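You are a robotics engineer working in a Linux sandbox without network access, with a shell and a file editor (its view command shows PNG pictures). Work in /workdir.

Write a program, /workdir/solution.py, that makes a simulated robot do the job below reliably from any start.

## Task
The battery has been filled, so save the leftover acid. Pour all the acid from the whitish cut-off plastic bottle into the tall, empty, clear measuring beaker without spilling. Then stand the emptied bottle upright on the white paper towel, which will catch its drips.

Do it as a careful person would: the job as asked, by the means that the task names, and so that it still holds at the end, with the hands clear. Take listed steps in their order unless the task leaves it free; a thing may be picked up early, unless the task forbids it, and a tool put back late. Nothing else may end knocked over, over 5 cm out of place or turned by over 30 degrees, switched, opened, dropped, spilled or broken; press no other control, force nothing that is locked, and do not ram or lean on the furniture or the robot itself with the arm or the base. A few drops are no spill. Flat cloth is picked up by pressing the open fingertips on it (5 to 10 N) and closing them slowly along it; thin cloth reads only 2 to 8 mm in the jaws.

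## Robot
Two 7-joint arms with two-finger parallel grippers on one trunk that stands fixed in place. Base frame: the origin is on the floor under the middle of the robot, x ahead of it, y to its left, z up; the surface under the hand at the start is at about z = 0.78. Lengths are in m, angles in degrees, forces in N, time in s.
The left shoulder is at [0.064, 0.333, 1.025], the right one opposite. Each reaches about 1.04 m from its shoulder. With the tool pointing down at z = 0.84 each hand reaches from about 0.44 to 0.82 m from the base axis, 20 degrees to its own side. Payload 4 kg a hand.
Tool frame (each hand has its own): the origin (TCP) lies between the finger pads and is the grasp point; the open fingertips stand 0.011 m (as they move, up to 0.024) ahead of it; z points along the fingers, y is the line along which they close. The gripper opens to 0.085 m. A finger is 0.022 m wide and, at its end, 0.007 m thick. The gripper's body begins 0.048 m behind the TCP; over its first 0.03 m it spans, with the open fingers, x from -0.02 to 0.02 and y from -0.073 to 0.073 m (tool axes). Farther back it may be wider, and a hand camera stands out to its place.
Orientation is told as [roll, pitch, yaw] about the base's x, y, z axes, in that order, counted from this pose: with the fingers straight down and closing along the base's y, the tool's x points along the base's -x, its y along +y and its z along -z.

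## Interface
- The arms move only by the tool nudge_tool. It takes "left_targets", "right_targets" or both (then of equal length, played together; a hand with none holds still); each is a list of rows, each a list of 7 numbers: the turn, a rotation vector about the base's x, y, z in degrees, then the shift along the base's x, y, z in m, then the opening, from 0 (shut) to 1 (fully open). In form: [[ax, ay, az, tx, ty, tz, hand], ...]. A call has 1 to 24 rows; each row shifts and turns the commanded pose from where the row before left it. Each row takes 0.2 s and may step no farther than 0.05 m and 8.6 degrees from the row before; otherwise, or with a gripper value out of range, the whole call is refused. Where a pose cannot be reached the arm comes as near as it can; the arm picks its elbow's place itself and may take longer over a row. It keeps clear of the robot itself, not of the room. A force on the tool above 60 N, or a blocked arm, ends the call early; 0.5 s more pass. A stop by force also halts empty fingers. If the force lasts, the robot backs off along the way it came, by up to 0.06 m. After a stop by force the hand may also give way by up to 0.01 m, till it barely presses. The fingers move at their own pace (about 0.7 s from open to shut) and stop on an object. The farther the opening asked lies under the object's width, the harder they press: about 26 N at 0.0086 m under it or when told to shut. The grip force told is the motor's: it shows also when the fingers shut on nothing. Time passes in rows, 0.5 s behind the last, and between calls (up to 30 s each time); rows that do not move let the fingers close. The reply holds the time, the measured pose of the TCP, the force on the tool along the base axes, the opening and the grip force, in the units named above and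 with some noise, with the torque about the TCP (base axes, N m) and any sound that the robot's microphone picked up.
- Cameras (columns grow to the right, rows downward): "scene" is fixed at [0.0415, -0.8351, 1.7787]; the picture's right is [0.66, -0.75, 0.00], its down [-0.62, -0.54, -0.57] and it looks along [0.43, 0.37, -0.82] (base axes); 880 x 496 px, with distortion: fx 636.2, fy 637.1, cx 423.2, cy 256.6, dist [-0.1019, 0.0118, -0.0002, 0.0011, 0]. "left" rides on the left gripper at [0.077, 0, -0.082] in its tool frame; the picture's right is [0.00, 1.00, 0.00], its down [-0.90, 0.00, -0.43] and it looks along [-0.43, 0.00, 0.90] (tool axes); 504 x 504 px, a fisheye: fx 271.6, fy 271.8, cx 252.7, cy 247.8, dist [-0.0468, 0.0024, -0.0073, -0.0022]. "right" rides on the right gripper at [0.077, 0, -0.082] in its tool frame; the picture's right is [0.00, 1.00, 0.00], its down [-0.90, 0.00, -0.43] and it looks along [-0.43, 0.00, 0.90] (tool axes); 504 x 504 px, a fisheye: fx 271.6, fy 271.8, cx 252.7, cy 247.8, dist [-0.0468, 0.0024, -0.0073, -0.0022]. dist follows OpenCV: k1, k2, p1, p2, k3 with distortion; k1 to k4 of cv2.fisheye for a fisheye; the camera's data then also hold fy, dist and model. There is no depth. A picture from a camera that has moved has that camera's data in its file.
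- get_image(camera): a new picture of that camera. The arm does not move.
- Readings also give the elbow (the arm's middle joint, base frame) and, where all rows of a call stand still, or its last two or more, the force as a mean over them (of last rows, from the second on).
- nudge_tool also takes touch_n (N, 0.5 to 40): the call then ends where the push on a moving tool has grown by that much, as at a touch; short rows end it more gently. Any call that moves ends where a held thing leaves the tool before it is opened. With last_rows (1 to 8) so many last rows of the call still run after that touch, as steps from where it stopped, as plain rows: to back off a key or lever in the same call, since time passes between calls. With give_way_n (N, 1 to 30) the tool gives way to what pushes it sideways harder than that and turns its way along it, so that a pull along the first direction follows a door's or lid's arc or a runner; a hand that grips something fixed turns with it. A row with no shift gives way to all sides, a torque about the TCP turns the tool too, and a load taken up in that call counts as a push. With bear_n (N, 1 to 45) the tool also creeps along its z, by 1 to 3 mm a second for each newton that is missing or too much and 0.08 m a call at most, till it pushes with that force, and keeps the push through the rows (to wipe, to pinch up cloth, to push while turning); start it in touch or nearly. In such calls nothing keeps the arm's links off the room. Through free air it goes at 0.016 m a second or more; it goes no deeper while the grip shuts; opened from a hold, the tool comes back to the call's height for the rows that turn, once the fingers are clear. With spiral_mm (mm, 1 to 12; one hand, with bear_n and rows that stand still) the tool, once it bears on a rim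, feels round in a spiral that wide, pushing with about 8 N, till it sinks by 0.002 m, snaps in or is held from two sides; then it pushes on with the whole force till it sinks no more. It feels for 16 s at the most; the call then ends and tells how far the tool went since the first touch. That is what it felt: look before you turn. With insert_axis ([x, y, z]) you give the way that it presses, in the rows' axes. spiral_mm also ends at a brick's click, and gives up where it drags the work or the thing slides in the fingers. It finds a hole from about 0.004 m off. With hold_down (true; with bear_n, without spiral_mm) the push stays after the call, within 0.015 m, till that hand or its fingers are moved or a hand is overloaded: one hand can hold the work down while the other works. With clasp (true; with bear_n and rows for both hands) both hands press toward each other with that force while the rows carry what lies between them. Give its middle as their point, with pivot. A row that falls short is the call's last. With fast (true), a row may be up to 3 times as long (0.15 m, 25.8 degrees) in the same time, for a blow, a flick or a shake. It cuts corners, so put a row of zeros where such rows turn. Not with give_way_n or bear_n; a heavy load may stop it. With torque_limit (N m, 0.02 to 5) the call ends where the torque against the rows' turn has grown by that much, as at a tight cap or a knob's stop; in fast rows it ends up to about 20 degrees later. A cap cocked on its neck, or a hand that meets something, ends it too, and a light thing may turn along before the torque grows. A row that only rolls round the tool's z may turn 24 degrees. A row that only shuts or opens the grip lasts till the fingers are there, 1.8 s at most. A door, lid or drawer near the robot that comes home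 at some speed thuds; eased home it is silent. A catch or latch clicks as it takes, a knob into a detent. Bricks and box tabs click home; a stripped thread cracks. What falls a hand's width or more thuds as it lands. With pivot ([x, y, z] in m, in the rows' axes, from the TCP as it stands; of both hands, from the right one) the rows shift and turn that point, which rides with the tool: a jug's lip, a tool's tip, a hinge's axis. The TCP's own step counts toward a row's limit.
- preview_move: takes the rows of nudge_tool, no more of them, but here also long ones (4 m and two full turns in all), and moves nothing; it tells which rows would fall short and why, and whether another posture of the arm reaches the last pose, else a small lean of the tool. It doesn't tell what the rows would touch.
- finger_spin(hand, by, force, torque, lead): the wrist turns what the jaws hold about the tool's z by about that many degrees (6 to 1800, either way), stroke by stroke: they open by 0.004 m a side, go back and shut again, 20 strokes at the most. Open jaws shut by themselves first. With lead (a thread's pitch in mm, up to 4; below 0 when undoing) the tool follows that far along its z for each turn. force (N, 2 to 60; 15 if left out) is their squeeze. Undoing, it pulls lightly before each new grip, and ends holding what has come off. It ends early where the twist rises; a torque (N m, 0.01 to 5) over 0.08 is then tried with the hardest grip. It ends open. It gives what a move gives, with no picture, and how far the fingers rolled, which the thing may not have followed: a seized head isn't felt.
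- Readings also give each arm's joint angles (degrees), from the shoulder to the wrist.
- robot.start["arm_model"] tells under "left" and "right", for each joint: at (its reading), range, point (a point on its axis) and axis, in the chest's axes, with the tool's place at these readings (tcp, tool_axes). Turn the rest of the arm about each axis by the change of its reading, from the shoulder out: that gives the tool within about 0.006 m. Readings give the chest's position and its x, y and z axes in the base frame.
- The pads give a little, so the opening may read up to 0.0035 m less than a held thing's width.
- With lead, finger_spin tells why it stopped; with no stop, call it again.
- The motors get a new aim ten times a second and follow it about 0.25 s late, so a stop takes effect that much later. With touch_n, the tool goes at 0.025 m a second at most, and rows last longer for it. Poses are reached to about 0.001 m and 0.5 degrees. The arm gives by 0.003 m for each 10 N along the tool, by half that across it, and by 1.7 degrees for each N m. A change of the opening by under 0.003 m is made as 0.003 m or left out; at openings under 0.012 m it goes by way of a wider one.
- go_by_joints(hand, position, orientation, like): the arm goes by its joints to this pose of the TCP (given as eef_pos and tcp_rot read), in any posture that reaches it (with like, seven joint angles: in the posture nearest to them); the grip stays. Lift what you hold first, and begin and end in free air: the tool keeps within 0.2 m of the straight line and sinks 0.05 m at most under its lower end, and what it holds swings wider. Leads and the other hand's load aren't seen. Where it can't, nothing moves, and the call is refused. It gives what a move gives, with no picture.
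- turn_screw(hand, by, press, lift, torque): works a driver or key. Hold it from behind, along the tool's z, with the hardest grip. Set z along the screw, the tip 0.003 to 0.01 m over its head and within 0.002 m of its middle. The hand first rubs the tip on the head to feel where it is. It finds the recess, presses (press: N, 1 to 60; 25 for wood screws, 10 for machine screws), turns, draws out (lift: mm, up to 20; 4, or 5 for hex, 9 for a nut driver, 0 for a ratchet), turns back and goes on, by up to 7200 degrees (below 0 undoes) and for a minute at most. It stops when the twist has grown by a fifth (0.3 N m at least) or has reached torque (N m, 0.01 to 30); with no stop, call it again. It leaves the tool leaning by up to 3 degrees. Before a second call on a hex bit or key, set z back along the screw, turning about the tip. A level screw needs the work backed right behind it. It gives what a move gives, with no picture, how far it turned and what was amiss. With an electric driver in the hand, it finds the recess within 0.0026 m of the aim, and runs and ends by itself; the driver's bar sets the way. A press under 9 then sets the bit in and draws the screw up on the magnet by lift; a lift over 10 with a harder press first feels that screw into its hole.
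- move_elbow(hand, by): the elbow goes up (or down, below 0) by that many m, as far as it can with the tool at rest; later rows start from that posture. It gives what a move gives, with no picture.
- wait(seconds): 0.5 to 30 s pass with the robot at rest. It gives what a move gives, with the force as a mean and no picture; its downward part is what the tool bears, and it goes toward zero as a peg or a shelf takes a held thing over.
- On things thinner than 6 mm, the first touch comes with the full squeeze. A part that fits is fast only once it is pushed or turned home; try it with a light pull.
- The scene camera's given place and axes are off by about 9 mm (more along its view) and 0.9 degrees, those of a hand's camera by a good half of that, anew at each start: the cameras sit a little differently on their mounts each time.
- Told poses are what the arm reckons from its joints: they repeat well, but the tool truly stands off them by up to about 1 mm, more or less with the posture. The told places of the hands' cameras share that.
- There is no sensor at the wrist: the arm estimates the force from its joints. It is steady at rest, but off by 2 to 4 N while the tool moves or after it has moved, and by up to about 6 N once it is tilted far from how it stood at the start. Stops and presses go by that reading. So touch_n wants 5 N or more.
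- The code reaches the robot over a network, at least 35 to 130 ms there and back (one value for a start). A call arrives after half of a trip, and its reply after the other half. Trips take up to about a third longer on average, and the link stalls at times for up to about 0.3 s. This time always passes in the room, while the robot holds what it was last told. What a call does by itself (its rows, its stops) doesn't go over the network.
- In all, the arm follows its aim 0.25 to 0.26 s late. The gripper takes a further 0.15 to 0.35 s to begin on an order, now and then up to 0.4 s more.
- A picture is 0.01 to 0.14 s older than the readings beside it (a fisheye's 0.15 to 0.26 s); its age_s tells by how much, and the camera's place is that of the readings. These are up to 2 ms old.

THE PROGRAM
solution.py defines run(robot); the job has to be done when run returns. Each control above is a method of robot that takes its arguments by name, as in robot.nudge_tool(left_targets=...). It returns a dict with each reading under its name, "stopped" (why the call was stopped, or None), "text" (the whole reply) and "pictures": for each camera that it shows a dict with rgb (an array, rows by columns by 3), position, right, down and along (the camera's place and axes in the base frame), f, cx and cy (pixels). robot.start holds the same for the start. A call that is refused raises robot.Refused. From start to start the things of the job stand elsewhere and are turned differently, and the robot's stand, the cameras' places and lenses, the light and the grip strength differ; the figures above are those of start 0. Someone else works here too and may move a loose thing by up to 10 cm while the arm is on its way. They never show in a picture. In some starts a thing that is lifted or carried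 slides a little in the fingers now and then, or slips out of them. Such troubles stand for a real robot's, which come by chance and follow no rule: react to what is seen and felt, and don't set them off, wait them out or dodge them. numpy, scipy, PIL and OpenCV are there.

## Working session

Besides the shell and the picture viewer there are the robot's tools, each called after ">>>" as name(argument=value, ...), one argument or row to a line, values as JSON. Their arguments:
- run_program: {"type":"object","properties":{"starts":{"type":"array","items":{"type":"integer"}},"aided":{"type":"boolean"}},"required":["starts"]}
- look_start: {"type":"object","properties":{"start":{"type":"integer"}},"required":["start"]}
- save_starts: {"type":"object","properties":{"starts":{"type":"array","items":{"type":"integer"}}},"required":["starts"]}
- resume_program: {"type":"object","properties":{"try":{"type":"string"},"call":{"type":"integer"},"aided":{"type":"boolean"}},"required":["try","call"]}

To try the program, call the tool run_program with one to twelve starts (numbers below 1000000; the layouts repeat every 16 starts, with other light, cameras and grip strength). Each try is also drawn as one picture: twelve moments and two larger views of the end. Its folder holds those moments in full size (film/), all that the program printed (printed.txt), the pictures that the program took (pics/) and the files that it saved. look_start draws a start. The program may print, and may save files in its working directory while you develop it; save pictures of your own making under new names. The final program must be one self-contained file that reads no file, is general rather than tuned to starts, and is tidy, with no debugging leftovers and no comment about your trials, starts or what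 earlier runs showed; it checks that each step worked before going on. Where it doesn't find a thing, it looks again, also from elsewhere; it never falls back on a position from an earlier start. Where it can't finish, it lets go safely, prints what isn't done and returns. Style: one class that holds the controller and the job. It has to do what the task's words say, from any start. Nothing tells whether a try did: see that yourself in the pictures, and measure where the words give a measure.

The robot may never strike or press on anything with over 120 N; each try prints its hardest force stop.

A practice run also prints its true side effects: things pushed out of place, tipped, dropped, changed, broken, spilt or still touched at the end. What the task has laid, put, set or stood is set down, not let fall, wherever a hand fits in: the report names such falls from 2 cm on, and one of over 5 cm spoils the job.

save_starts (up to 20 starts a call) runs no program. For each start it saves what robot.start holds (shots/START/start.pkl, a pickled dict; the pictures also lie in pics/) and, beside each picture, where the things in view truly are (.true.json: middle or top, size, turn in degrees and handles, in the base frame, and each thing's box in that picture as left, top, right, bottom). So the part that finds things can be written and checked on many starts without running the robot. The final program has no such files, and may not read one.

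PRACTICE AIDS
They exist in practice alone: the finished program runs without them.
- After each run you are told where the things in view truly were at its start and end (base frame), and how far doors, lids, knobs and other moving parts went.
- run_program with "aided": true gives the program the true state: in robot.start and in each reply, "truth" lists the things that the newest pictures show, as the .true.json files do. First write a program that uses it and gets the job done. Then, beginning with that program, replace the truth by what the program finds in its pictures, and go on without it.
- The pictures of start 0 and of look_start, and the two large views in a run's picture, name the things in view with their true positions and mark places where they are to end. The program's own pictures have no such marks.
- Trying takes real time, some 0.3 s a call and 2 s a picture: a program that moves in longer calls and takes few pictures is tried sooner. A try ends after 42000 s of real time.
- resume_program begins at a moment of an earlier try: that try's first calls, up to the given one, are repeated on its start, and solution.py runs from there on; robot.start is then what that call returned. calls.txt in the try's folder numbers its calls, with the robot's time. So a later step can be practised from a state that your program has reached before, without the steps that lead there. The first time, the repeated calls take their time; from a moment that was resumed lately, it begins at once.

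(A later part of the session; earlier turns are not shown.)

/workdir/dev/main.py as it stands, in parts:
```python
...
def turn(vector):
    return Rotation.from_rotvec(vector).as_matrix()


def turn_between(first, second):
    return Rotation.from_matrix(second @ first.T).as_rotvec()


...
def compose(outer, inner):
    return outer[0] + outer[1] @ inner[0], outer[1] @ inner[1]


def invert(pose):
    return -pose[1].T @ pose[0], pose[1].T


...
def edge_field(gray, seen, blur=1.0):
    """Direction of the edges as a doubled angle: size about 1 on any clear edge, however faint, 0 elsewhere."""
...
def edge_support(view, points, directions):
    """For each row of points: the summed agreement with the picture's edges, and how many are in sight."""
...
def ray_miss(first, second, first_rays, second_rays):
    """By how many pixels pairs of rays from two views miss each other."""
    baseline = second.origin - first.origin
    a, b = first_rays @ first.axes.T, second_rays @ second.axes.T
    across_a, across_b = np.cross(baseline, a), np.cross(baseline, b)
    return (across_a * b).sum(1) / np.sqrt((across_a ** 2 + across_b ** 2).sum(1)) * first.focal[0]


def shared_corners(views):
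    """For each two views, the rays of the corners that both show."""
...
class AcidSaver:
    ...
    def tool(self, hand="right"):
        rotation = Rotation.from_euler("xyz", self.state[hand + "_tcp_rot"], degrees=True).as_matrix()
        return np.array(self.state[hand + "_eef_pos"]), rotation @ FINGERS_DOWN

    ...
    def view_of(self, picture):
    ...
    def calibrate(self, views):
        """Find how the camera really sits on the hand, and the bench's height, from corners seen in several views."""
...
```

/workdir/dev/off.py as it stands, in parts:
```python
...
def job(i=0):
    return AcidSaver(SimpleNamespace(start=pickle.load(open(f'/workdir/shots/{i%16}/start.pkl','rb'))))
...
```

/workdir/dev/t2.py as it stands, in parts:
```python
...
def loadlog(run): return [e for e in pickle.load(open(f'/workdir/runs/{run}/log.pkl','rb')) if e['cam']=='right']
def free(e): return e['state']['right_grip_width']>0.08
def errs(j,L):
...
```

```bash
cd /workdir/dev; cat tail.py; cat mk.sh; cat off.py; cat t2.py; cat logm.py; ls /workdir/runs
```

```text
# ---- development logging (not part of the final program)
import pickle as _pk, inspect as _in, sys as _sys
_LOG=[]; _TH={}; _NAME={'bottle':'cut-off plastic bottle','beaker':'tall measuring beaker','towel':'white paper towel'}
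_fits=[]; _fit0=fit
def fit(name,views,pose,span,steps=9):
    r=_fit0(name,views,pose,span,steps); _fits.append(r); return r
class Dev(AcidSaver):
    def note(s,r):
        for t in r.get('truth') or []:
            if t['name'] not in _NAME.values(): continue
            o=_TH.get(t['name'])
            if o and np.linalg.norm(np.subtract(o['centre'],t['centre']))>0.008 and not ('bottle' in t['name'] and s.held is not None): print('  MOVED',s.state['time_s'],t['name'][:9],o['centre'],t['centre'],o.get('yaw'),t.get('yaw'))
            _TH[t['name']]=t
    def look(s):
        r=s.robot.get_image(camera='right'); s.note(r); p=r['pictures']['right']
        fr=[f.function for f in _in.stack()[1:6] if f.function not in('look_in_hand','attempt','run','_run')]
        _LOG.append(dict(tag='%s%d'%(fr[0][:8],len(_LOG)),cam='right',pic=p,truth=dict(_TH),mount=s.mount,bench=s.bench,where=dict(s.where),held=s.held,state={k:v for k,v in s.state.items() if k not in('pictures','truth')}))
        return s.view_of(p)
    def spot(s,name,views,anywhere=False):
        _fits.clear(); r=super().spot(name,views,anywhere); w=s.where.get(name); t=_TH.get(_NAME[name])
        ref=w[0] if w is not None else np.zeros(3)
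        near=max([sc for p,sc in _fits if np.linalg.norm(p[0]-ref)<0.012]+[0]); far=max([sc for p,sc in _fits if np.linalg.norm(p[0]-ref)>=0.012]+[0])
        e='' if t is None or w is None else ' e%.0f'%(1e3*np.linalg.norm(w[0][:2]-t['centre'][:2]))
        print('[%d %s %.2f/%.2f %s%s]'%(len(_LOG)-1,name[:3],near,far,'LOST' if r is None else 'd%.0f'%(r*1e3) if r<9 else '',e),end=' ')
        return r
    def look_in_hand(s):
        h=s.held; _fits.clear()
        try: return super().look_in_hand()
        finally:
            if s.held is not h: d=compose(invert(h),s.held); print('<%d SLID %.2f %s %.1f>'%(len(_LOG)-1,_fits[0][1],np.round((d[0]+(d[1]-np.eye(3))@LIP/2)[[0,2]]*1e3,1),np.degrees(turn_between(np.eye(3),d[1]))[1]),end=' ')
            elif _fits[0][1]<0.55: print('<%d %.2f>'%(len(_LOG)-1,_fits[0][1]),end=' ')
    def choose(s,plans):
        c=super().choose(plans); print('plan',c if not isinstance(c,tuple) else [round(float(x)) if np.isscalar(x) else len(x) if isinstance(x,list) else round(float(np.linalg.norm(x)),2) for x in c],end=' '); return c
    def calibrate(s,views):
        super().calibrate(views); print('cal',np.round(s.mount[0]*1e3,1),round(s.bench,4),end=' ')
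    def stream_shows(s,v):
        r=super().stream_shows(v); print('stream',r,end=' '); return r
    def set_down(s,foot,heading):
        super().set_down(foot,heading); print('down z%.4f'%s.tool()[0][2],end=' ')
def run(robot):
    j=Dev(robot); j.note(robot.start)
    _LOG.append(dict(tag='start',cam='right',pic=robot.start['pictures']['right'],truth=dict(_TH),mount=j.mount,bench=j.bench,where={},held=None,state={k:v for k,v in j.state.items() if k not in('pictures','truth')}))
    try:
        j.run(); print('t',j.state['time_s'])
        if j.emptied and j.held is None:
            K=j.where['beaker'][0]; j.glide([(j.where['towel'][0]+0.3*UP,aimed(-90,65)),(K+[0.0,0.02,0.3],aimed(-95,65))]); j.look()
    finally: _pk.dump(_LOG,open('log.pkl','wb'))
cd /workdir; if [ "$1" = final ]; then cp dev/main.py solution.py; else cat dev/main.py dev/tail.py > solution.py; fi; python3 -c "import ast;ast.parse(open('/workdir/solution.py').read())"
import pickle,sys,time,numpy as np
import main as M
from main import *
np.set_printoptions(precision=4,suppress=True,linewidth=170)
NAME={'bottle':'cut-off plastic bottle','beaker':'tall measuring beaker','towel':'white paper towel'}
def job(i=0):
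    return AcidSaver(SimpleNamespace(start=pickle.load(open(f'/workdir/shots/{i%16}/start.pkl','rb'))))
def tpose(e,n):
    t=e['truth'][NAME[n]]; return np.r_[t['centre'][:2],0.78],leaning((t.get('yaw') or 0)%180-180)
def margins(j,n,views,tp,anywhere=False):
    places=j.likely_places(n,views,(0.42,-0.42),(0.28,0.5)) if anywhere else [tp]+j.likely_places(n,views,tp[0][:2],(0.11,0.11))
    F=[fit(n,views,p,(0.008,0.008,0,0,0,8*(n!='beaker'))) for p in places]
    if n=='towel': F=[(p,s*j.looks_white(views,p)) for p,s in F]
    d=[np.linalg.norm(p[0]-tp[0]) for p,s in F]
    near=max([(s,x) for (p,s),x in zip(F,d) if x<0.012]+[(0,0)]); far=max([(s,x) for (p,s),x in zip(F,d) if x>=0.012]+[(0,0)])
    found=any(x<0.012 for x in d[(0 if anywhere else 1):])
    return '%s %.2f e%2.0f%s/%.2f@%3.0f'%(n[:3],near[0],near[1]*1e3,' ' if found else '!',far[0],far[1]*1e3)
if __name__=='__main__':
  for run in ['005_start7','005_start13']:
    L=[e for e in pickle.load(open(f'/workdir/runs/{run}/log.pkl','rb')) if e['cam']=='right']; j=job()
    V=[j.view_of(e['pic']) for e in L[:4]]; t=time.time(); j.calibrate(V); print(j.mount[0],j.bench,time.time()-t)
    j.where={n:tpose(L[3],n) for n in NAME}
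    print([margins(j,n,V[1:],tpose(L[3],n),True) for n in NAME],time.time()-t)
    for e in L:
        j.state=e['state']; v=j.view_of(e['pic']); j.where={n:tpose(e,n) for n in NAME}; t=time.time()
        if e['tag'] in('grasped','topgrasp'): j.held=compose(invert(j.tool()),tpose(e,'bottle')); j.sight_error=None
        if e['tag'] in('top2','back'): j.held=None
        if j.held is None: print('%8s'%e['tag'],' | '.join(margins(j,n,[v],tpose(e,n)) for n in NAME),round(time.time()-t,1))
        else:
            j.look=lambda:v; h=j.held; j.look_in_hand()
            print('%8s'%e['tag'],'slid' if j.held is not h else '','stream',j.stream_shows(v),margins(j,'beaker',[j.past_bottle(v)],tpose(e,'beaker')),margins(j,'towel',[v],tpose(e,'towel')))
from off import *
def loadlog(run): return [e for e in pickle.load(open(f'/workdir/runs/{run}/log.pkl','rb')) if e['cam']=='right']
def free(e): return e['state']['right_grip_width']>0.08
def errs(j,L):
    out=[]
    for e in L:
        if not free(e): continue
        v=j.view_of(e['pic'])
        for n in NAME:
            tp=tpose(e,n); tp=(np.r_[tp[0][:2],j.bench],tp[1])
            p,s=fit(n,[v],tp,(0.01,0.01,0,0,0,4*(n!='beaker')))
            if s>{'bottle':.55,'towel':.7,'beaker':.42}[n]: out.append((p[0]-tp[0])[:2])
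    out=np.array(out)*1e3; return 'n%d mean %s rms %.1f max %.1f'%(len(out),np.round(out.mean(0),1),np.sqrt((out**2).sum(1).mean()),np.linalg.norm(out,axis=1).max())
if __name__=='__main__':
  for run in ['005_start7','005_start13','007_start0','007_start9']:
    L=loadlog(run); F=[e for e in L if free(e)]
    for name,S in (('first4',F[:4]),('first7',F[:7]),('all',F)):
        j=job(); j.calibrate([j.view_of(e['pic']) for e in S])
        print(run,name,np.round(j.mount[0]*1e3,1),np.round(np.degrees(turn_between(np.eye(3),j.mount[1])),2),round(j.bench,4),errs(j,L[:12]))
import pickle,sys,numpy as np
from PIL import Image,ImageDraw
def sheet(items,out,n=5,scale=0.75,gamma=0.8):
    ims=[]
    for tag,rgb in items:
        i=Image.fromarray((255*(np.asarray(rgb)/255.)**gamma).astype('uint8')); i=i.resize((int(i.width*scale),int(i.height*scale)),Image.BICUBIC)
        ImageDraw.Draw(i).text((3,3),tag,fill=(255,255,0)); ims.append(i)
    w=max(i.width for i in ims);h=max(i.height for i in ims)
    M=Image.new('RGB',(w*n,h*((len(ims)+n-1)//n)))
    for j,i in enumerate(ims): M.paste(i,((j%n)*w,(j//n)*h))
    M.save(out)
if __name__=='__main__':
    L=pickle.load(open(f'/workdir/runs/{sys.argv[1]}/log.pkl','rb'))
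    sheet([(e['tag']+' '+e['cam'],e['pic']['rgb']) for e in L if e['cam']!='scene'],'/workdir/pics/m1.png',6,0.62)
002_start3
003_start3
004_start0
004_start1
004_start13
004_start7
005_start13
005_start7
006_start3
007_start0
007_start9
```

```bash
cd /workdir/dev; sed -n '/def let_go/,$p' main.py; cat t5.py; ls ../runs/007_start9; cat ../runs/007_start9/printed.txt | head -30; cat ../runs/007_start0/printed.txt | head
```

```text
    def let_go(self):
        """Stand the bottle down if it is still held, and take the open hand clear."""
        if self.held is not None and self.gripping():
            self.leave_beaker()
            foot = self.where["towel" if self.emptied else "bottle"][0]
            position, rotation = compose(self.tool(), self.held)
            heading = np.degrees(np.arctan2(-rotation[0, 1], rotation[1, 1]))
            way = [(foot + CARRY_HEIGHT * UP, leaning(heading))]
            if self.clearance([self.holding_at(way[0])]) < 0.006:
                high = self.bench + 0.15
                way = [(np.r_[spot[:2], high], leaning(heading)) for spot in (position, foot)] + way
            self.carry(way)
            self.set_down(foot, heading)
        self.held, self.way_back = None, []
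        self.set_jaws(FULLY_OPEN)
        position, rotation = self.tool()
        if position[2] < self.bench + 0.22:
            position = position - 0.07 * rotation[:, 2]
            self.glide([(position, rotation)], 0.06)
            self.glide([(np.r_[position[:2], max(position[2], self.bench + 0.24)], rotation)])

    def attempt(self):
        self.survey()
        while not (self.emptied and self.bottle_on_towel()):
            was_emptied = self.emptied
            self.pick_up()
            if not self.emptied:
                self.pour()
            self.stand_on_towel()
            if was_emptied and not self.bottle_on_towel():
                raise Trouble("the bottle stands off the towel")

    def run(self):
        steps = [self.park_left_arm]
        for _ in range(6):
            try:
                for step in steps:
                    step()
                self.attempt()
                print("Done: the acid is in the beaker and the bottle stands on the towel.")
                return
            except (Trouble, self.robot.Refused) as trouble:
                print("Starting over:", trouble)
                steps = [self.let_go]
        try:
            self.let_go()
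        except (Trouble, self.robot.Refused) as trouble:
            print("The hand could not be cleared:", trouble)
        print("Not done:", "the bottle is not standing on the towel." if self.emptied else
              "the acid is not poured and the bottle is not on the towel.")


def run(robot):
    AcidSaver(robot).run()
from t2 import *
from PIL import Image
ims=[]
for run in ['005_start7','005_start13','007_start0']:
    L=loadlog(run); F=[e for e in L if free(e)]; j=job(); j.calibrate([j.view_of(e['pic']) for e in F])
    for e in (F[1],F[3]):
        j.state=e['state']; v=j.view_of(e['pic']); p,R=j.tool(); S=4.2; x0,y0=322,275
        im=cv2.warpAffine((255*(v.rgb/255.)**.6).astype('uint8') if hasattr(v,'rgb') else (255*(e['pic']['rgb']/255.)**.6).astype('uint8'),np.array([[S,0,-x0*S],[0,S,-y0*S]]),(620,760),flags=cv2.INTER_CUBIC)
        w=e['state']['right_grip_width']/2
        for a,b in [((-.011,w,.011),(.011,w,.011)),((.011,w,.011),(.011,w,-.027)),((-.011,w,.011),(-.011,w,-.027)),((.011,w+.007,.011),(.011,w+.007,-.027)),((.011,w,.011),(.011,w+.007,.011))]:
            for q in (project(v,p+np.linspace(a,b,6)@R.T)-[x0,y0])*S: cv2.circle(im,(int(q[0]),int(q[1])),2,(255,0,0),-1)
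        ims.append(im)
Image.fromarray(np.vstack([np.hstack(ims[0::2]),np.hstack(ims[1::2])])).save('/workdir/pics/o1.png')
calls.txt
film
film.png
log.pkl
pics
printed.txt
solution.py
cal [ 6.7 -0.2 -0.2] 0.7804 [3 bot 0.62/0.27  e4] [3 tow 0.89/0.43  e6] [3 bea 0.54/0.16  e2] plan [-40, -85, 0.0] [4 bot 0.71/0.43 d4 e4] [4 bea 0.46/0.22 d4 e5] [5 bot 0.57/0.33 d2 e5] down z0.8773 [8 bot 0.69/0.37 d3 e3] plan True [9 bot 0.75/0.42 d1 e4] [9 bea 0.43/0.18 d3 e7] [10 bot 0.56/0.39 d1 e3] [11 bot 0.52/0.37 d3 e4] plan [-98, 1] [14 bea 0.48/0.25 d4 e3] <15 SLID 0.78 [1.2 0.5] -2.8> [15 bea 0.46/0.25 d5 e8] <22 0.51> stream False plan [-70, 1] Starting over: the bottle has left the fingers
  MOVED 123.9 cut-off p [0.52, -0.556, 0.974] [0.525, -0.31, 0.843] -101.0 56.0
[25 bot 0.64/0.20 d26 e4] [25 tow 0.89/0.44 d1 e6] [25 bea 0.44/0.16 d1 e4] plan [-124, -85, 0.0] [26 bot 0.69/0.35 d2 e3] [26 bea 0.16/0.14 LOST e4] [27 bot 0.60/0.27 d3 e2] <29 SLID 0.66 [2.9 3.1] 0.2> down z0.8766   MOVED 162.5 cut-off p [0.525, -0.31, 0.852] [0.525, -0.308, 0.843] 95.0 96.0
[30 bot 0.65/0.37 d2 e3] plan True [31 bot 0.75/0.30 d2 e4] [31 bea 0.35/0.20 d3 e4] [32 bot 0.62/0.45 d1 e3] [33 bot 0.58/0.37 d2 e4] plan [-60, 1] <36 SLID 0.74 [-2.   8.6] -0.3> [36 tow 0.66/0.37 d5 e3] <37 SLID 0.55 [1.  1.7] -0.9> down z0.8359   MOVED 197.3 cut-off p [0.432, -0.137, 0.861] [0.43, -0.137, 0.843] 120.0 120.0
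[39 bot 0.44/0.28 d6 e3] [39 tow 0.68/0.34 d2 e4] Done: the acid is in the beaker and the bottle stands on the towel.
t 199.9
cal [ 2.  -4.4  8.3] 0.7796 [3 bot 0.79/0.36  e1] [3 tow 0.88/0.49  e4] [3 bea 0.58/0.18  e2] plan True [4 bot 0.88/0.39 d1 e2] [4 bea 0.48/0.20 d3 e5] [5 bot 0.71/0.34 d1 e3] [6 bot 0.67/0.33 d1 e4] plan [-114, 1] [9 bea 0.61/0.28 d3 e1] [10 bea 0.67/0.20 d1 e2] <16 0.51> <17 0.49> stream False plan [-60, 1] [18 tow 0.69/0.40 d2 e2] <19 SLID 0.48 [ 2.6 16.3] 10.5> Starting over: something keeps the bottle from coming down
down z0.8262   MOVED 113.7 cut-off p [0.378, -0.13, 0.862] [0.377, -0.127, 0.843] -59.0 -60.0
[22 bot 0.00/0.33 LOST e5] [22 tow 0.83/0.48 d4 e3] [22 bea 0.44/0.14 d2 e3] [22 bot 0.00/0.43 LOST e5] [23 bot 0.00/0.29 LOST e5] [23 bot 0.00/0.38 LOST e5] [24 bot 0.00/0.31 LOST e5] [24 bot 0.00/0.50 LOST e5] [25 bot 0.26/0.35 LOST e5] [25 bot 0.58/0.44 d4 e3] Done: the acid is in the beaker and the bottle stands on the towel.
t 139.7
```

```bash
cd /workdir/dev; python3 logm.py 007_start9
```

```text
(no output)
```

View /workdir/pics/m1.png

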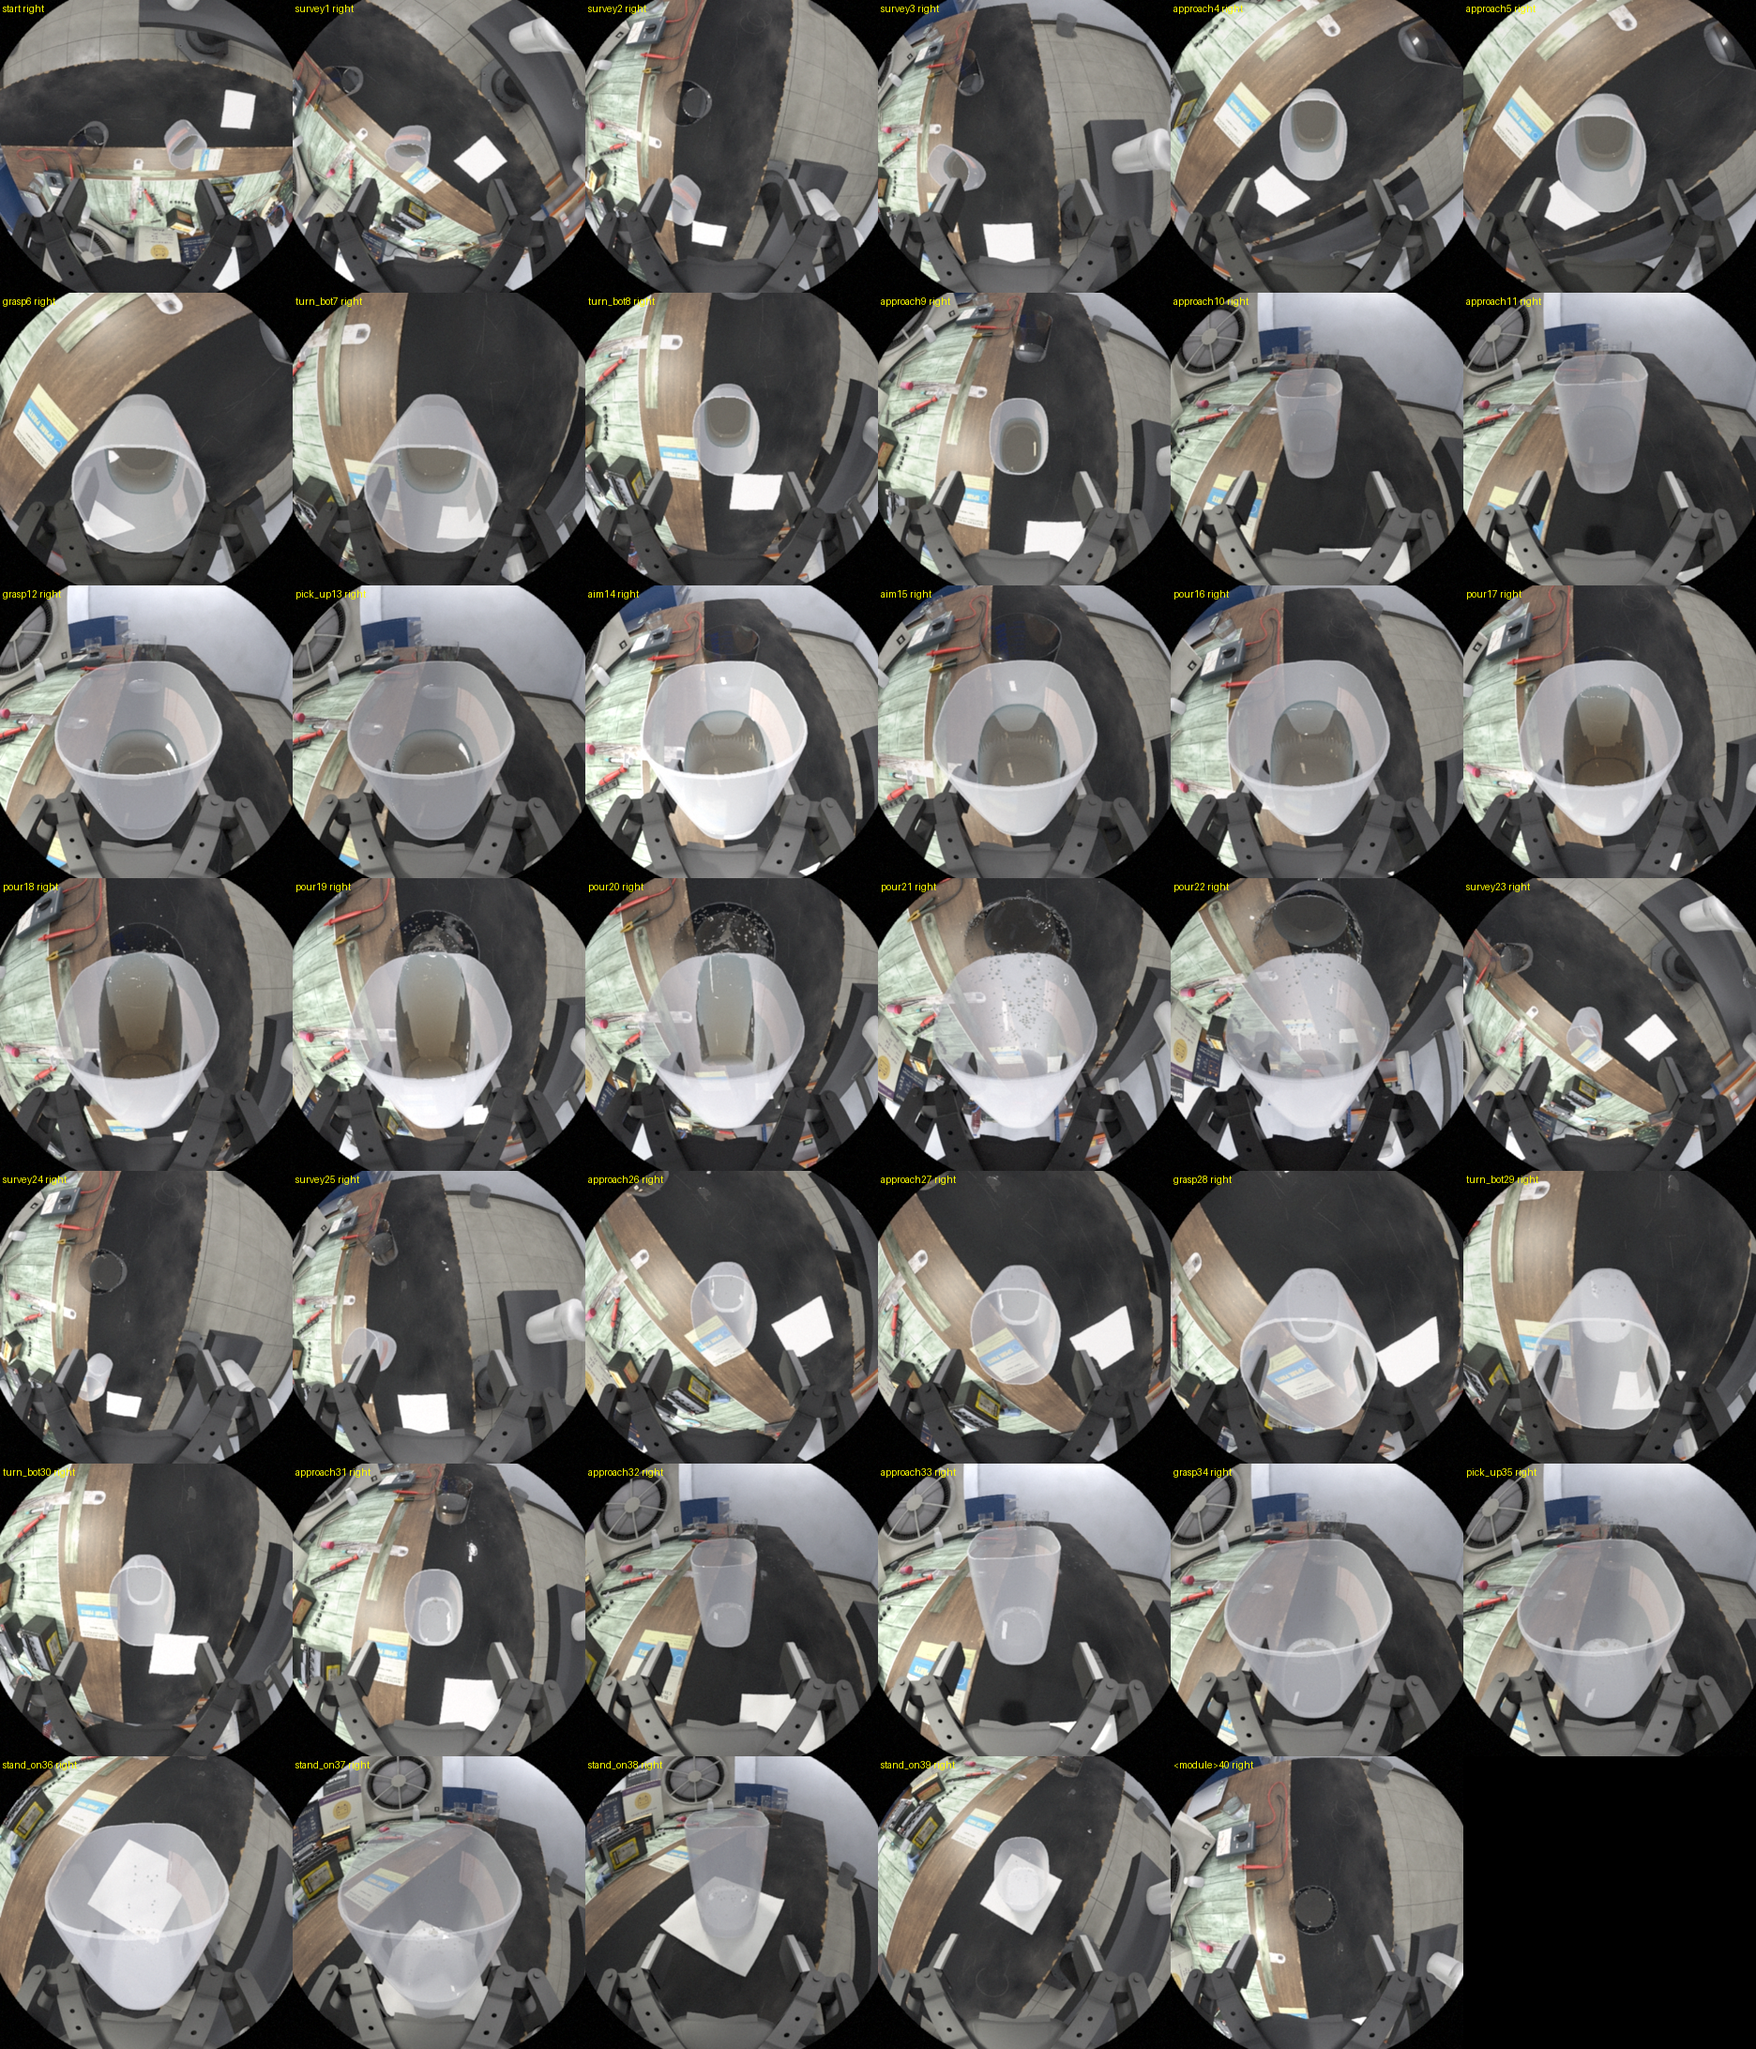

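```bash
cd /workdir/dev; cat > t6.py <<'E'
from t2 import *
from PIL import Image
ims=[]
for run in ['005_start7','005_start13','007_start0','007_start9']:
    L=loadlog(run); F=[e for e in L if free(e)][:4]; j=job()
    V=[j.view_of(e['pic']) for e in F]
    E=np.mean([edge_field(v.gray,v.lens) for v in V],0)
    med=np.median([e['pic']['rgb'] for e in F],0)
    S=3.0; x0,y0=300,270
    A=np.array([[S,0,-x0*S],[0,S,-y0*S]])
    a=cv2.warpAffine((255*(med/255.)**.6).astype('uint8'),A,(480,660),flags=cv2.INTER_CUBIC)
    b=cv2.warpAffine(np.clip(np.linalg.norm(E,axis=2)**2*255,0,255).astype('uint8'),A,(480,660),flags=cv2.INTER_CUBIC)
    ims.append(np.vstack([a,np.dstack([b]*3)]))
    print([e['state']['right_grip_width'] for e in F], V[0].focal,V[0].centre)
Image.fromarray(np.hstack(ims)).save('/workdir/pics/o1.png')
E
python3 t6.py
```

```text
[0.0853, 0.0853, 0.0853, 0.0853] [271.6 271.8] [252.7 247.8]
[0.0852, 0.0852, 0.0852, 0.0852] [271.6 271.8] [252.7 247.8]
[0.0853, 0.0853, 0.0853, 0.0853] [271.6 271.8] [252.7 247.8]
[0.0853, 0.0853, 0.0853, 0.0853] [271.6 271.8] [252.7 247.8]
```

View /workdir/pics/o1.png

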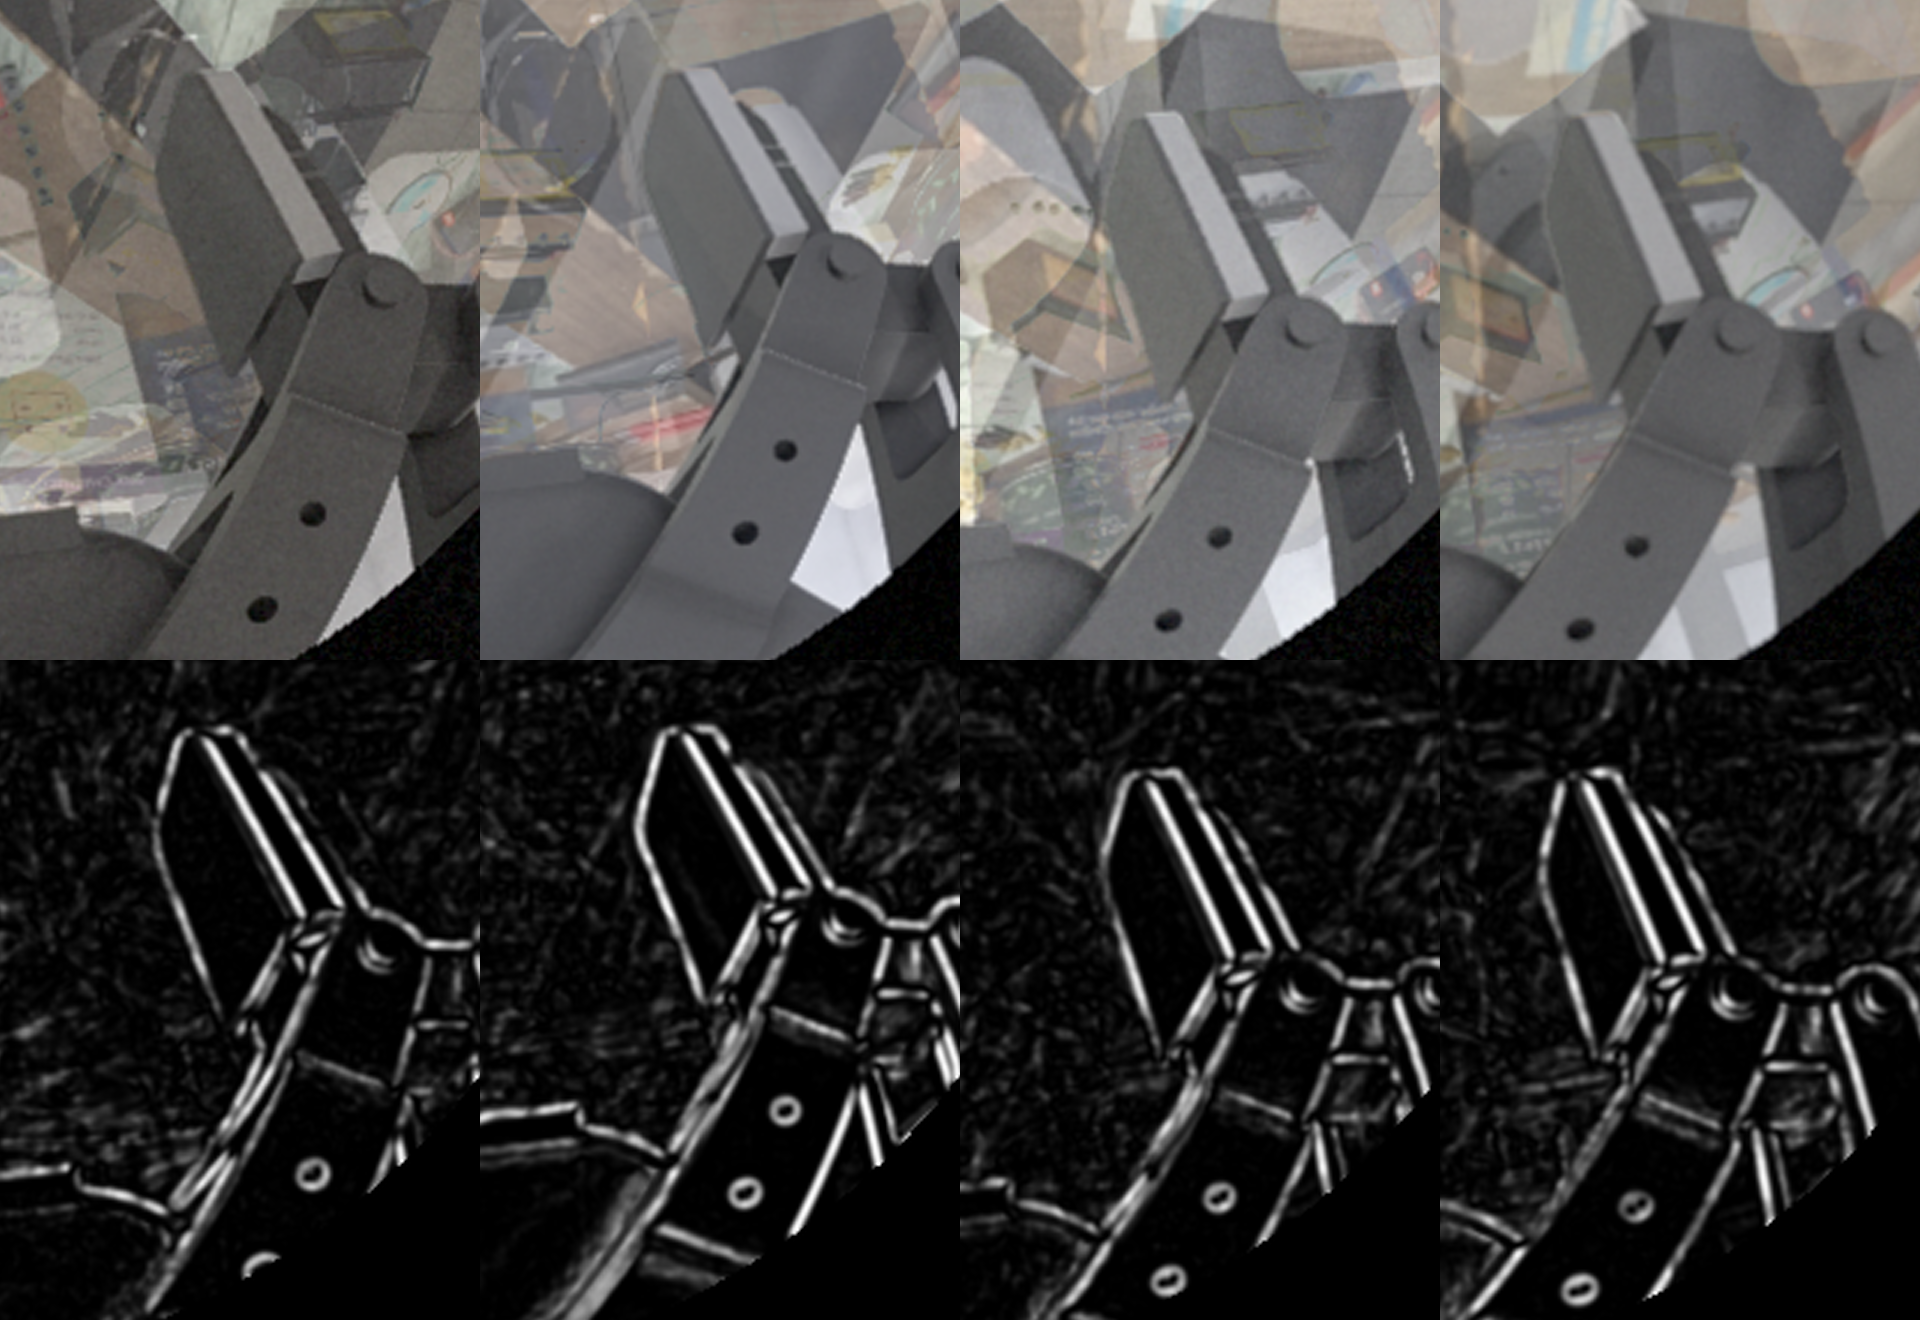

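```bash
cd /workdir/dev; cat > t7.py <<'E'
from t2 import *
from scipy.optimize import minimize
def pad_edges(w,b0=0.0,b1=0.0017,b2=0.007,z0=-0.028,z1=0.009,xx=0.011):
    segs=[((xx,b1,z0),(xx,b1,z1),10),((xx,b2,z0),(xx,b2,z1),10),((-xx,b0,z0),(-xx,b0,z1),8),((-0.009,b0,z1),(0.009,b0,z1),6),((xx,b1,z0),(xx,b2,z0),3),((xx,b1,z1),(xx,b2,z1),3)]
    P=[];D=[]
    for s in (-1,1):
        for a,b,n in segs:
            a=(np.array(a)+[0,w,0])*[1,s,1]; b=(np.array(b)+[0,w,0])*[1,s,1]
            P.append(a+np.outer((np.arange(n)+.5)/n,b-a)); D.append(np.tile((b-a)/np.linalg.norm(b-a),(n,1)))
    return np.vstack(P),np.vstack(D)
PIV=np.array([0,0,-0.01])
def pseudo(j,pics,state,hand='right'):
    j.state=state; V=[j.view_of(p) for p in pics]; v=V[0]
    o,a=compose(invert(j.tool(hand)),v.told)
    return SimpleNamespace(**{**vars(v),'origin':o,'axes':a,'seen':v.lens,'edges':np.mean([edge_field(x.gray,x.lens,1.2) for x in V],0).astype('float32')})
def score(v,P,D,X):
    X=np.atleast_2d(X); R=turn(np.radians(X[:,3:4])*v.axes[:,2]).transpose(0,2,1)
    return edge_support(v,(P-PIV)@R+PIV+X[:,None,:3]*1e-3,D@R)[0]/len(P)
def locate(v,P,D,x=np.zeros(4),span=np.array([12,10,14,0.]),steps=25):
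    for k in range(4):
        G=np.stack(np.meshgrid(*[np.linspace(-s,s,steps if s else 1) for s in span]),-1).reshape(-1,4)+x
        sc=score(v,P,D,G); x=G[sc.argmax()]; span=span*2.6/(steps-1); steps=7
        if k==0: span[3]=1.2
    return x,sc.max()
if __name__=='__main__':
    VS=[];names=[]
    for run in ['005_start7','005_start13','007_start0','007_start9']:
        L=loadlog(run); F=[e for e in L if free(e)][:4]; VS.append(pseudo(job(),[e['pic'] for e in F],F[0]['state'])); names.append(run)
    for i in range(16):
        j=job(i)
        for h in ('right','left'): VS.append(pseudo(j,[j.robot.start['pictures'][h]],j.robot.start,h)); names.append(f'{i}{h}')
    par=np.array([0,1.7,7,-28,11.]); w=0.0853/2
    mk=lambda p:pad_edges(w,p[0]*1e-3,p[1]*1e-3,p[2]*1e-3,p[3]*1e-3,0.009,p[4]*1e-3)
    X=[locate(v,*mk(par))[0] for v in VS]
    def cost(p):
        P,D=mk(np.r_[0,p,11]); return -np.mean([locate(v,P,D,x,np.array([1,1,1.5,0]),5)[1] for v,x in zip(VS[:14],X)])
    r=minimize(cost,par[1:4],method='Nelder-Mead',options=dict(maxfev=50,initial_simplex=par[1:4]+np.vstack([np.zeros(3),np.diag([.5,.5,1.5])])))
    print(r.x,r.fun); par[1:4]=r.x
    X=[]
    for n,v in zip(names,VS):
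        x,s=locate(v,*mk(par)); X.append(x); print(n,np.round(-x[:3]@v.axes,1),round(x[3],2),round(s,2))
    X=np.array(X[4:]); print('mean tool frame',X.mean(0),'sd cam',(X[:,:3]@v.axes).std(0),X[:,3].std())
E
time python3 t7.py
```

```text
[  2.0791   7.076  -26.2359] -0.6796957842376757
005_start7 [-0.6  2.5 10.5] -0.23 0.66
005_start13 [-4.8  1.4  0.8] -0.0 0.74
007_start0 [-0.5 -4.6  4.9] 0.42 0.71
007_start9 [ 5.8 -4.   4.4] 0.08 0.72
0right [-0.4 -4.8  5. ] 0.4 0.67
0left [ 2.2  3.4 -7.5] -0.3 0.68
1right [6.3 4.5 3.3] -0.32 0.58
1left [ 6.3 -1.3  1.6] -0.0 0.67
2right [-3.7 -7.8  2.4] -0.23 0.66
2left [ 1.4 -1.6  0.6] -0.5 0.61
3right [ 0.6  5.  -7.2] -0.48 0.75
3left [ 2.4  2.3 -2.2] -0.23 0.71
4right [ 1.   3.5 -3.3] 0.1 0.69
4left [-2.6 -5.3 -3.5] -0.08 0.65
5right [ 1.7 -6.5  4.2] 0.15 0.68
5left [ 1.1 -4.4  1.8] -0.4 0.65
6right [ 4.2 -6.4  1.4] -0.23 0.66
6left [ 1.   0.5 -3.4] -0.0 0.69
7right [-0.5  2.8  9.9] -0.32 0.6
7left [-2.3 -1.1 -1.8] 0.32 0.64
8right [0.5 1.3 1.1] 0.17 0.67
8left [-0.9 -1.6 -1.1] 0.2 0.69
9right [ 5.7 -3.9  4. ] 0.17 0.68
9left [ 0.8  1.8 -3.3] -0.1 0.68
10right [-2.1 -5.2 -2.2] 0.32 0.69
10left [ 0.9 -2.   3.4] 0.13 0.64
11right [ 3.1 -3.7 -4.4] -0.17 0.72
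11left [ 0.8  5.5 -6.3] -0.23 0.64
12right [-3.3  1.2  9.2] 0.7 0.64
12left [-0.8  1.5  0.1] -0.23 0.68
13right [-4.8  1.4  0.7] 0.13 0.7
13left [1.1 6.6 2.7] 0.27 0.72
14right [ 1.9  2.6 -1.6] -0.13 0.67
14left [ 2.5 -0.2 -8.6] 0.08 0.7
15right [-0.7 -4.8  2.3] 0.55 0.64
15left [ 1.7 -3.9 -4.8] -0.63 0.7
mean tool frame [-0.6833 -0.7749 -0.0723 -0.0269] sd cam [2.634  3.8803 4.3971] 0.30801348775983056
real	1m56.290s
user	1m56.341s
sys	0m3.045s
```

```bash
cd /workdir/dev; cat > t8.py <<'E'
from t7 import *
def calib(j,F,own=0.0,dx=0.0,slack=0.0007):
    v=pseudo(j,[e['pic'] for e in F],F[0]['state']); x,s=locate(v,*pad_edges(0.0853/2,0,0.0021,0.0071,-0.0262,0.009))
    x=x+[dx,0,0,0]
    true=(PIV-v.origin)@v.axes; app=(PIV+x[:3]*1e-3-v.origin)@v.axes
    views=[j.view_of(e['pic']) for e in F]; pairs=shared_corners(views); n=len(views)
    def misses(e):
        R=turn(0.006*e[:3]); j.mount=true-R@app+slack*e[3:6],R
        for k,view in enumerate(views):
            view.origin,view.axes=compose(view.told,j.mount); view.axes=view.axes@turn(own*e[6+3*k:9+3*k])
        return np.concatenate([ray_miss(*p) for p in pairs])
    e=np.zeros(6+3*n)
    for tol in (2,.7,.3):
        def f(e):
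            m=misses(e); return np.r_[np.sign(m)*np.sqrt(np.log1p((m/tol)**2)),e*1.0]
        e=least_squares(f,e).x
    m=misses(e); H=[]
    for first,second,fr,sr in pairs:
        a,b=fr@first.axes.T,sr@second.axes.T; nn=np.cross(a,b); px=(nn**2).sum(1)
        reach=(np.cross(second.origin-first.origin,b)*nn).sum(1)/np.maximum(px,1e-9); H.extend((first.origin[2]+reach*a[:,2])[px>0.02])
    for w in (0.025,0.008): j.bench=np.median([z for z in H if abs(z-j.bench)<w])
    return (np.abs(m)<.5).sum(),len(m)
for run in ['005_start7','005_start13','007_start0','007_start9']:
    L=loadlog(run); F=[e for e in L if free(e)][:4]
    j=job(); j.calibrate([j.view_of(e['pic']) for e in F]); print(run,'old',np.round(j.mount[0]*1e3,1),np.round(np.degrees(turn_between(np.eye(3),j.mount[1])),2),round(j.bench,4),errs(j,L[:12]))
    for own,dx,sl in ((0,0,0),(0,.7,0),(0.003,0,0),(0.003,.7,0),(0.003,0.7,.0007)):
        j=job(); r=calib(j,F,own,dx,sl); print('   ',own,dx,sl,r,np.round(j.mount[0]*1e3,1),np.round(np.degrees(turn_between(np.eye(3),j.mount[1])),2),round(j.bench,4),errs(j,L[:12]))
E
time python3 t8.py
```

```text
005_start7 old [-0.1  3.2 11.5] [-0.42  0.28  0.23] 0.7797 n23 mean [-0.3  1. ] rms 1.6 max 2.7
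    0 0 0 (np.int64(582), 780) [-1.   1.5 10.9] [-0.59  0.37  0.15] 0.7798 n23 mean [-0.   0.6] rms 1.0 max 2.8
    0 0.7 0 (np.int64(585), 780) [-1.   2.3 11.2] [-0.53  0.36  0.2 ] 0.7801 n23 mean [0.  0.8] rms 1.2 max 2.3
    0.003 0 0 (np.int64(588), 780) [-1.4  2.1 10.7] [-0.22  0.39 -0.33] 0.7753 n19 mean [-1.5 -0.1] rms 3.7 max 6.6
    0.003 0.7 0 (np.int64(585), 780) [-1.1  2.6 11.1] [-0.31  0.3  -0.12] 0.7769 n20 mean [-0.8  0.4] rms 2.3 max 3.9
    0.003 0.7 0.0007 (np.int64(591), 780) [-1.3  2.1 11.2] [-0.2   0.41 -0.35] 0.7751 n19 mean [-1.6 -0.2] rms 3.6 max 6.7
005_start13 old [-3.9  2.4  1.2] [ 0.08  0.23 -0.31] 0.779 n16 mean [-1.2  0.6] rms 1.8 max 3.4
    0 0 0 (np.int64(401), 507) [-5.7  1.4  0.8] [-0.02  0.37 -0.36] 0.7793 n15 mean [-0.6 -0.3] rms 2.0 max 6.0
    0 0.7 0 (np.int64(398), 507) [-5.6  2.1  1.1] [ 0.02  0.36 -0.3 ] 0.7795 n16 mean [-0.5  0.3] rms 1.2 max 2.1
    0.003 0 0 (np.int64(408), 507) [-5.5  1.5  0.8] [ 0.05  0.23 -0.49] 0.7795 n15 mean [-0.4 -1. ] rms 2.1 max 6.2
    0.003 0.7 0 (np.int64(409), 507) [-5.4  2.1  1.1] [ 0.04  0.2  -0.41] 0.7806 n16 mean [-0. -0.] rms 1.2 max 3.0
    0.003 0.7 0.0007 (np.int64(410), 507) [-4.5  2.5  1.6] [ 0.06  0.16 -0.29] 0.7808 n16 mean [-0.1  0.6] rms 1.3 max 2.0
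007_start0 old [ 2.  -4.4  8.3] [ 0.08 -0.49 -0.32] 0.7796 n16 mean [-1.7 -0.6] rms 3.1 max 5.4
    0 0 0 (np.int64(547), 804) [-0.3 -4.7  4.9] [-0.04 -0.25 -0.35] 0.7792 n15 mean [-1.2 -0.7] rms 1.8 max 2.9
    0 0.7 0 (np.int64(549), 804) [-0.3 -4.   5.2] [ 0.03 -0.27 -0.32] 0.7793 n16 mean [-1.1 -0.5] rms 1.6 max 2.7
    0.003 0 0 (np.int64(582), 804) [ 0.3 -4.6  4.9] [ 0.   -0.6  -0.25] 0.7788 n14 mean [-0.1 -1.7] rms 2.7 max 6.0
    0.003 0.7 0 (np.int64(587), 804) [ 0.3 -4.   5.1] [ 0.03 -0.56 -0.26] 0.779 n15 mean [-0.2 -1.3] rms 2.1 max 4.5
    0.003 0.7 0.0007 (np.int64(597), 804) [ 1.  -2.4  5.6] [ 0.07 -0.47 -0.2 ] 0.7806 n16 mean [-0.6  0.8] rms 1.9 max 2.9
007_start9 old [ 6.7 -0.2 -0.2] [ 0.3   0.28 -0.62] 0.7804 n22 mean [-3.5 -1.6] rms 4.9 max 7.6
    0 0 0 (np.int64(494), 733) [ 4.6 -4.   4.3] [ 0.1   0.41 -0.66] 0.78 n22 mean [-2.7 -3.6] rms 5.7 max 10.2
    0 0.7 0 (np.int64(498), 733) [ 4.7 -3.3  4.5] [ 0.16  0.4  -0.61] 0.7796 n22 mean [-2.7 -3.4] rms 5.3 max 9.3
    0.003 0 0 (np.int64(544), 733) [ 5.6 -4.4  4.5] [-0.17  0.14  0.11] 0.7735 n20 mean [-1.6 -1.7] rms 4.7 max 10.8
    0.003 0.7 0 (np.int64(547), 733) [ 5.6 -3.7  4.8] [-0.15  0.15  0.08] 0.7732 n20 mean [-1.5 -1.1] rms 4.7 max 10.4
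    0.003 0.7 0.0007 (np.int64(555), 733) [ 6.5 -3.1  4.9] [-0.1   0.23 -0.01] 0.7733 n20 mean [-2.6 -0.7] rms 5.0 max 10.1
real	0m45.118s
user	0m51.646s
sys	0m3.437s
```

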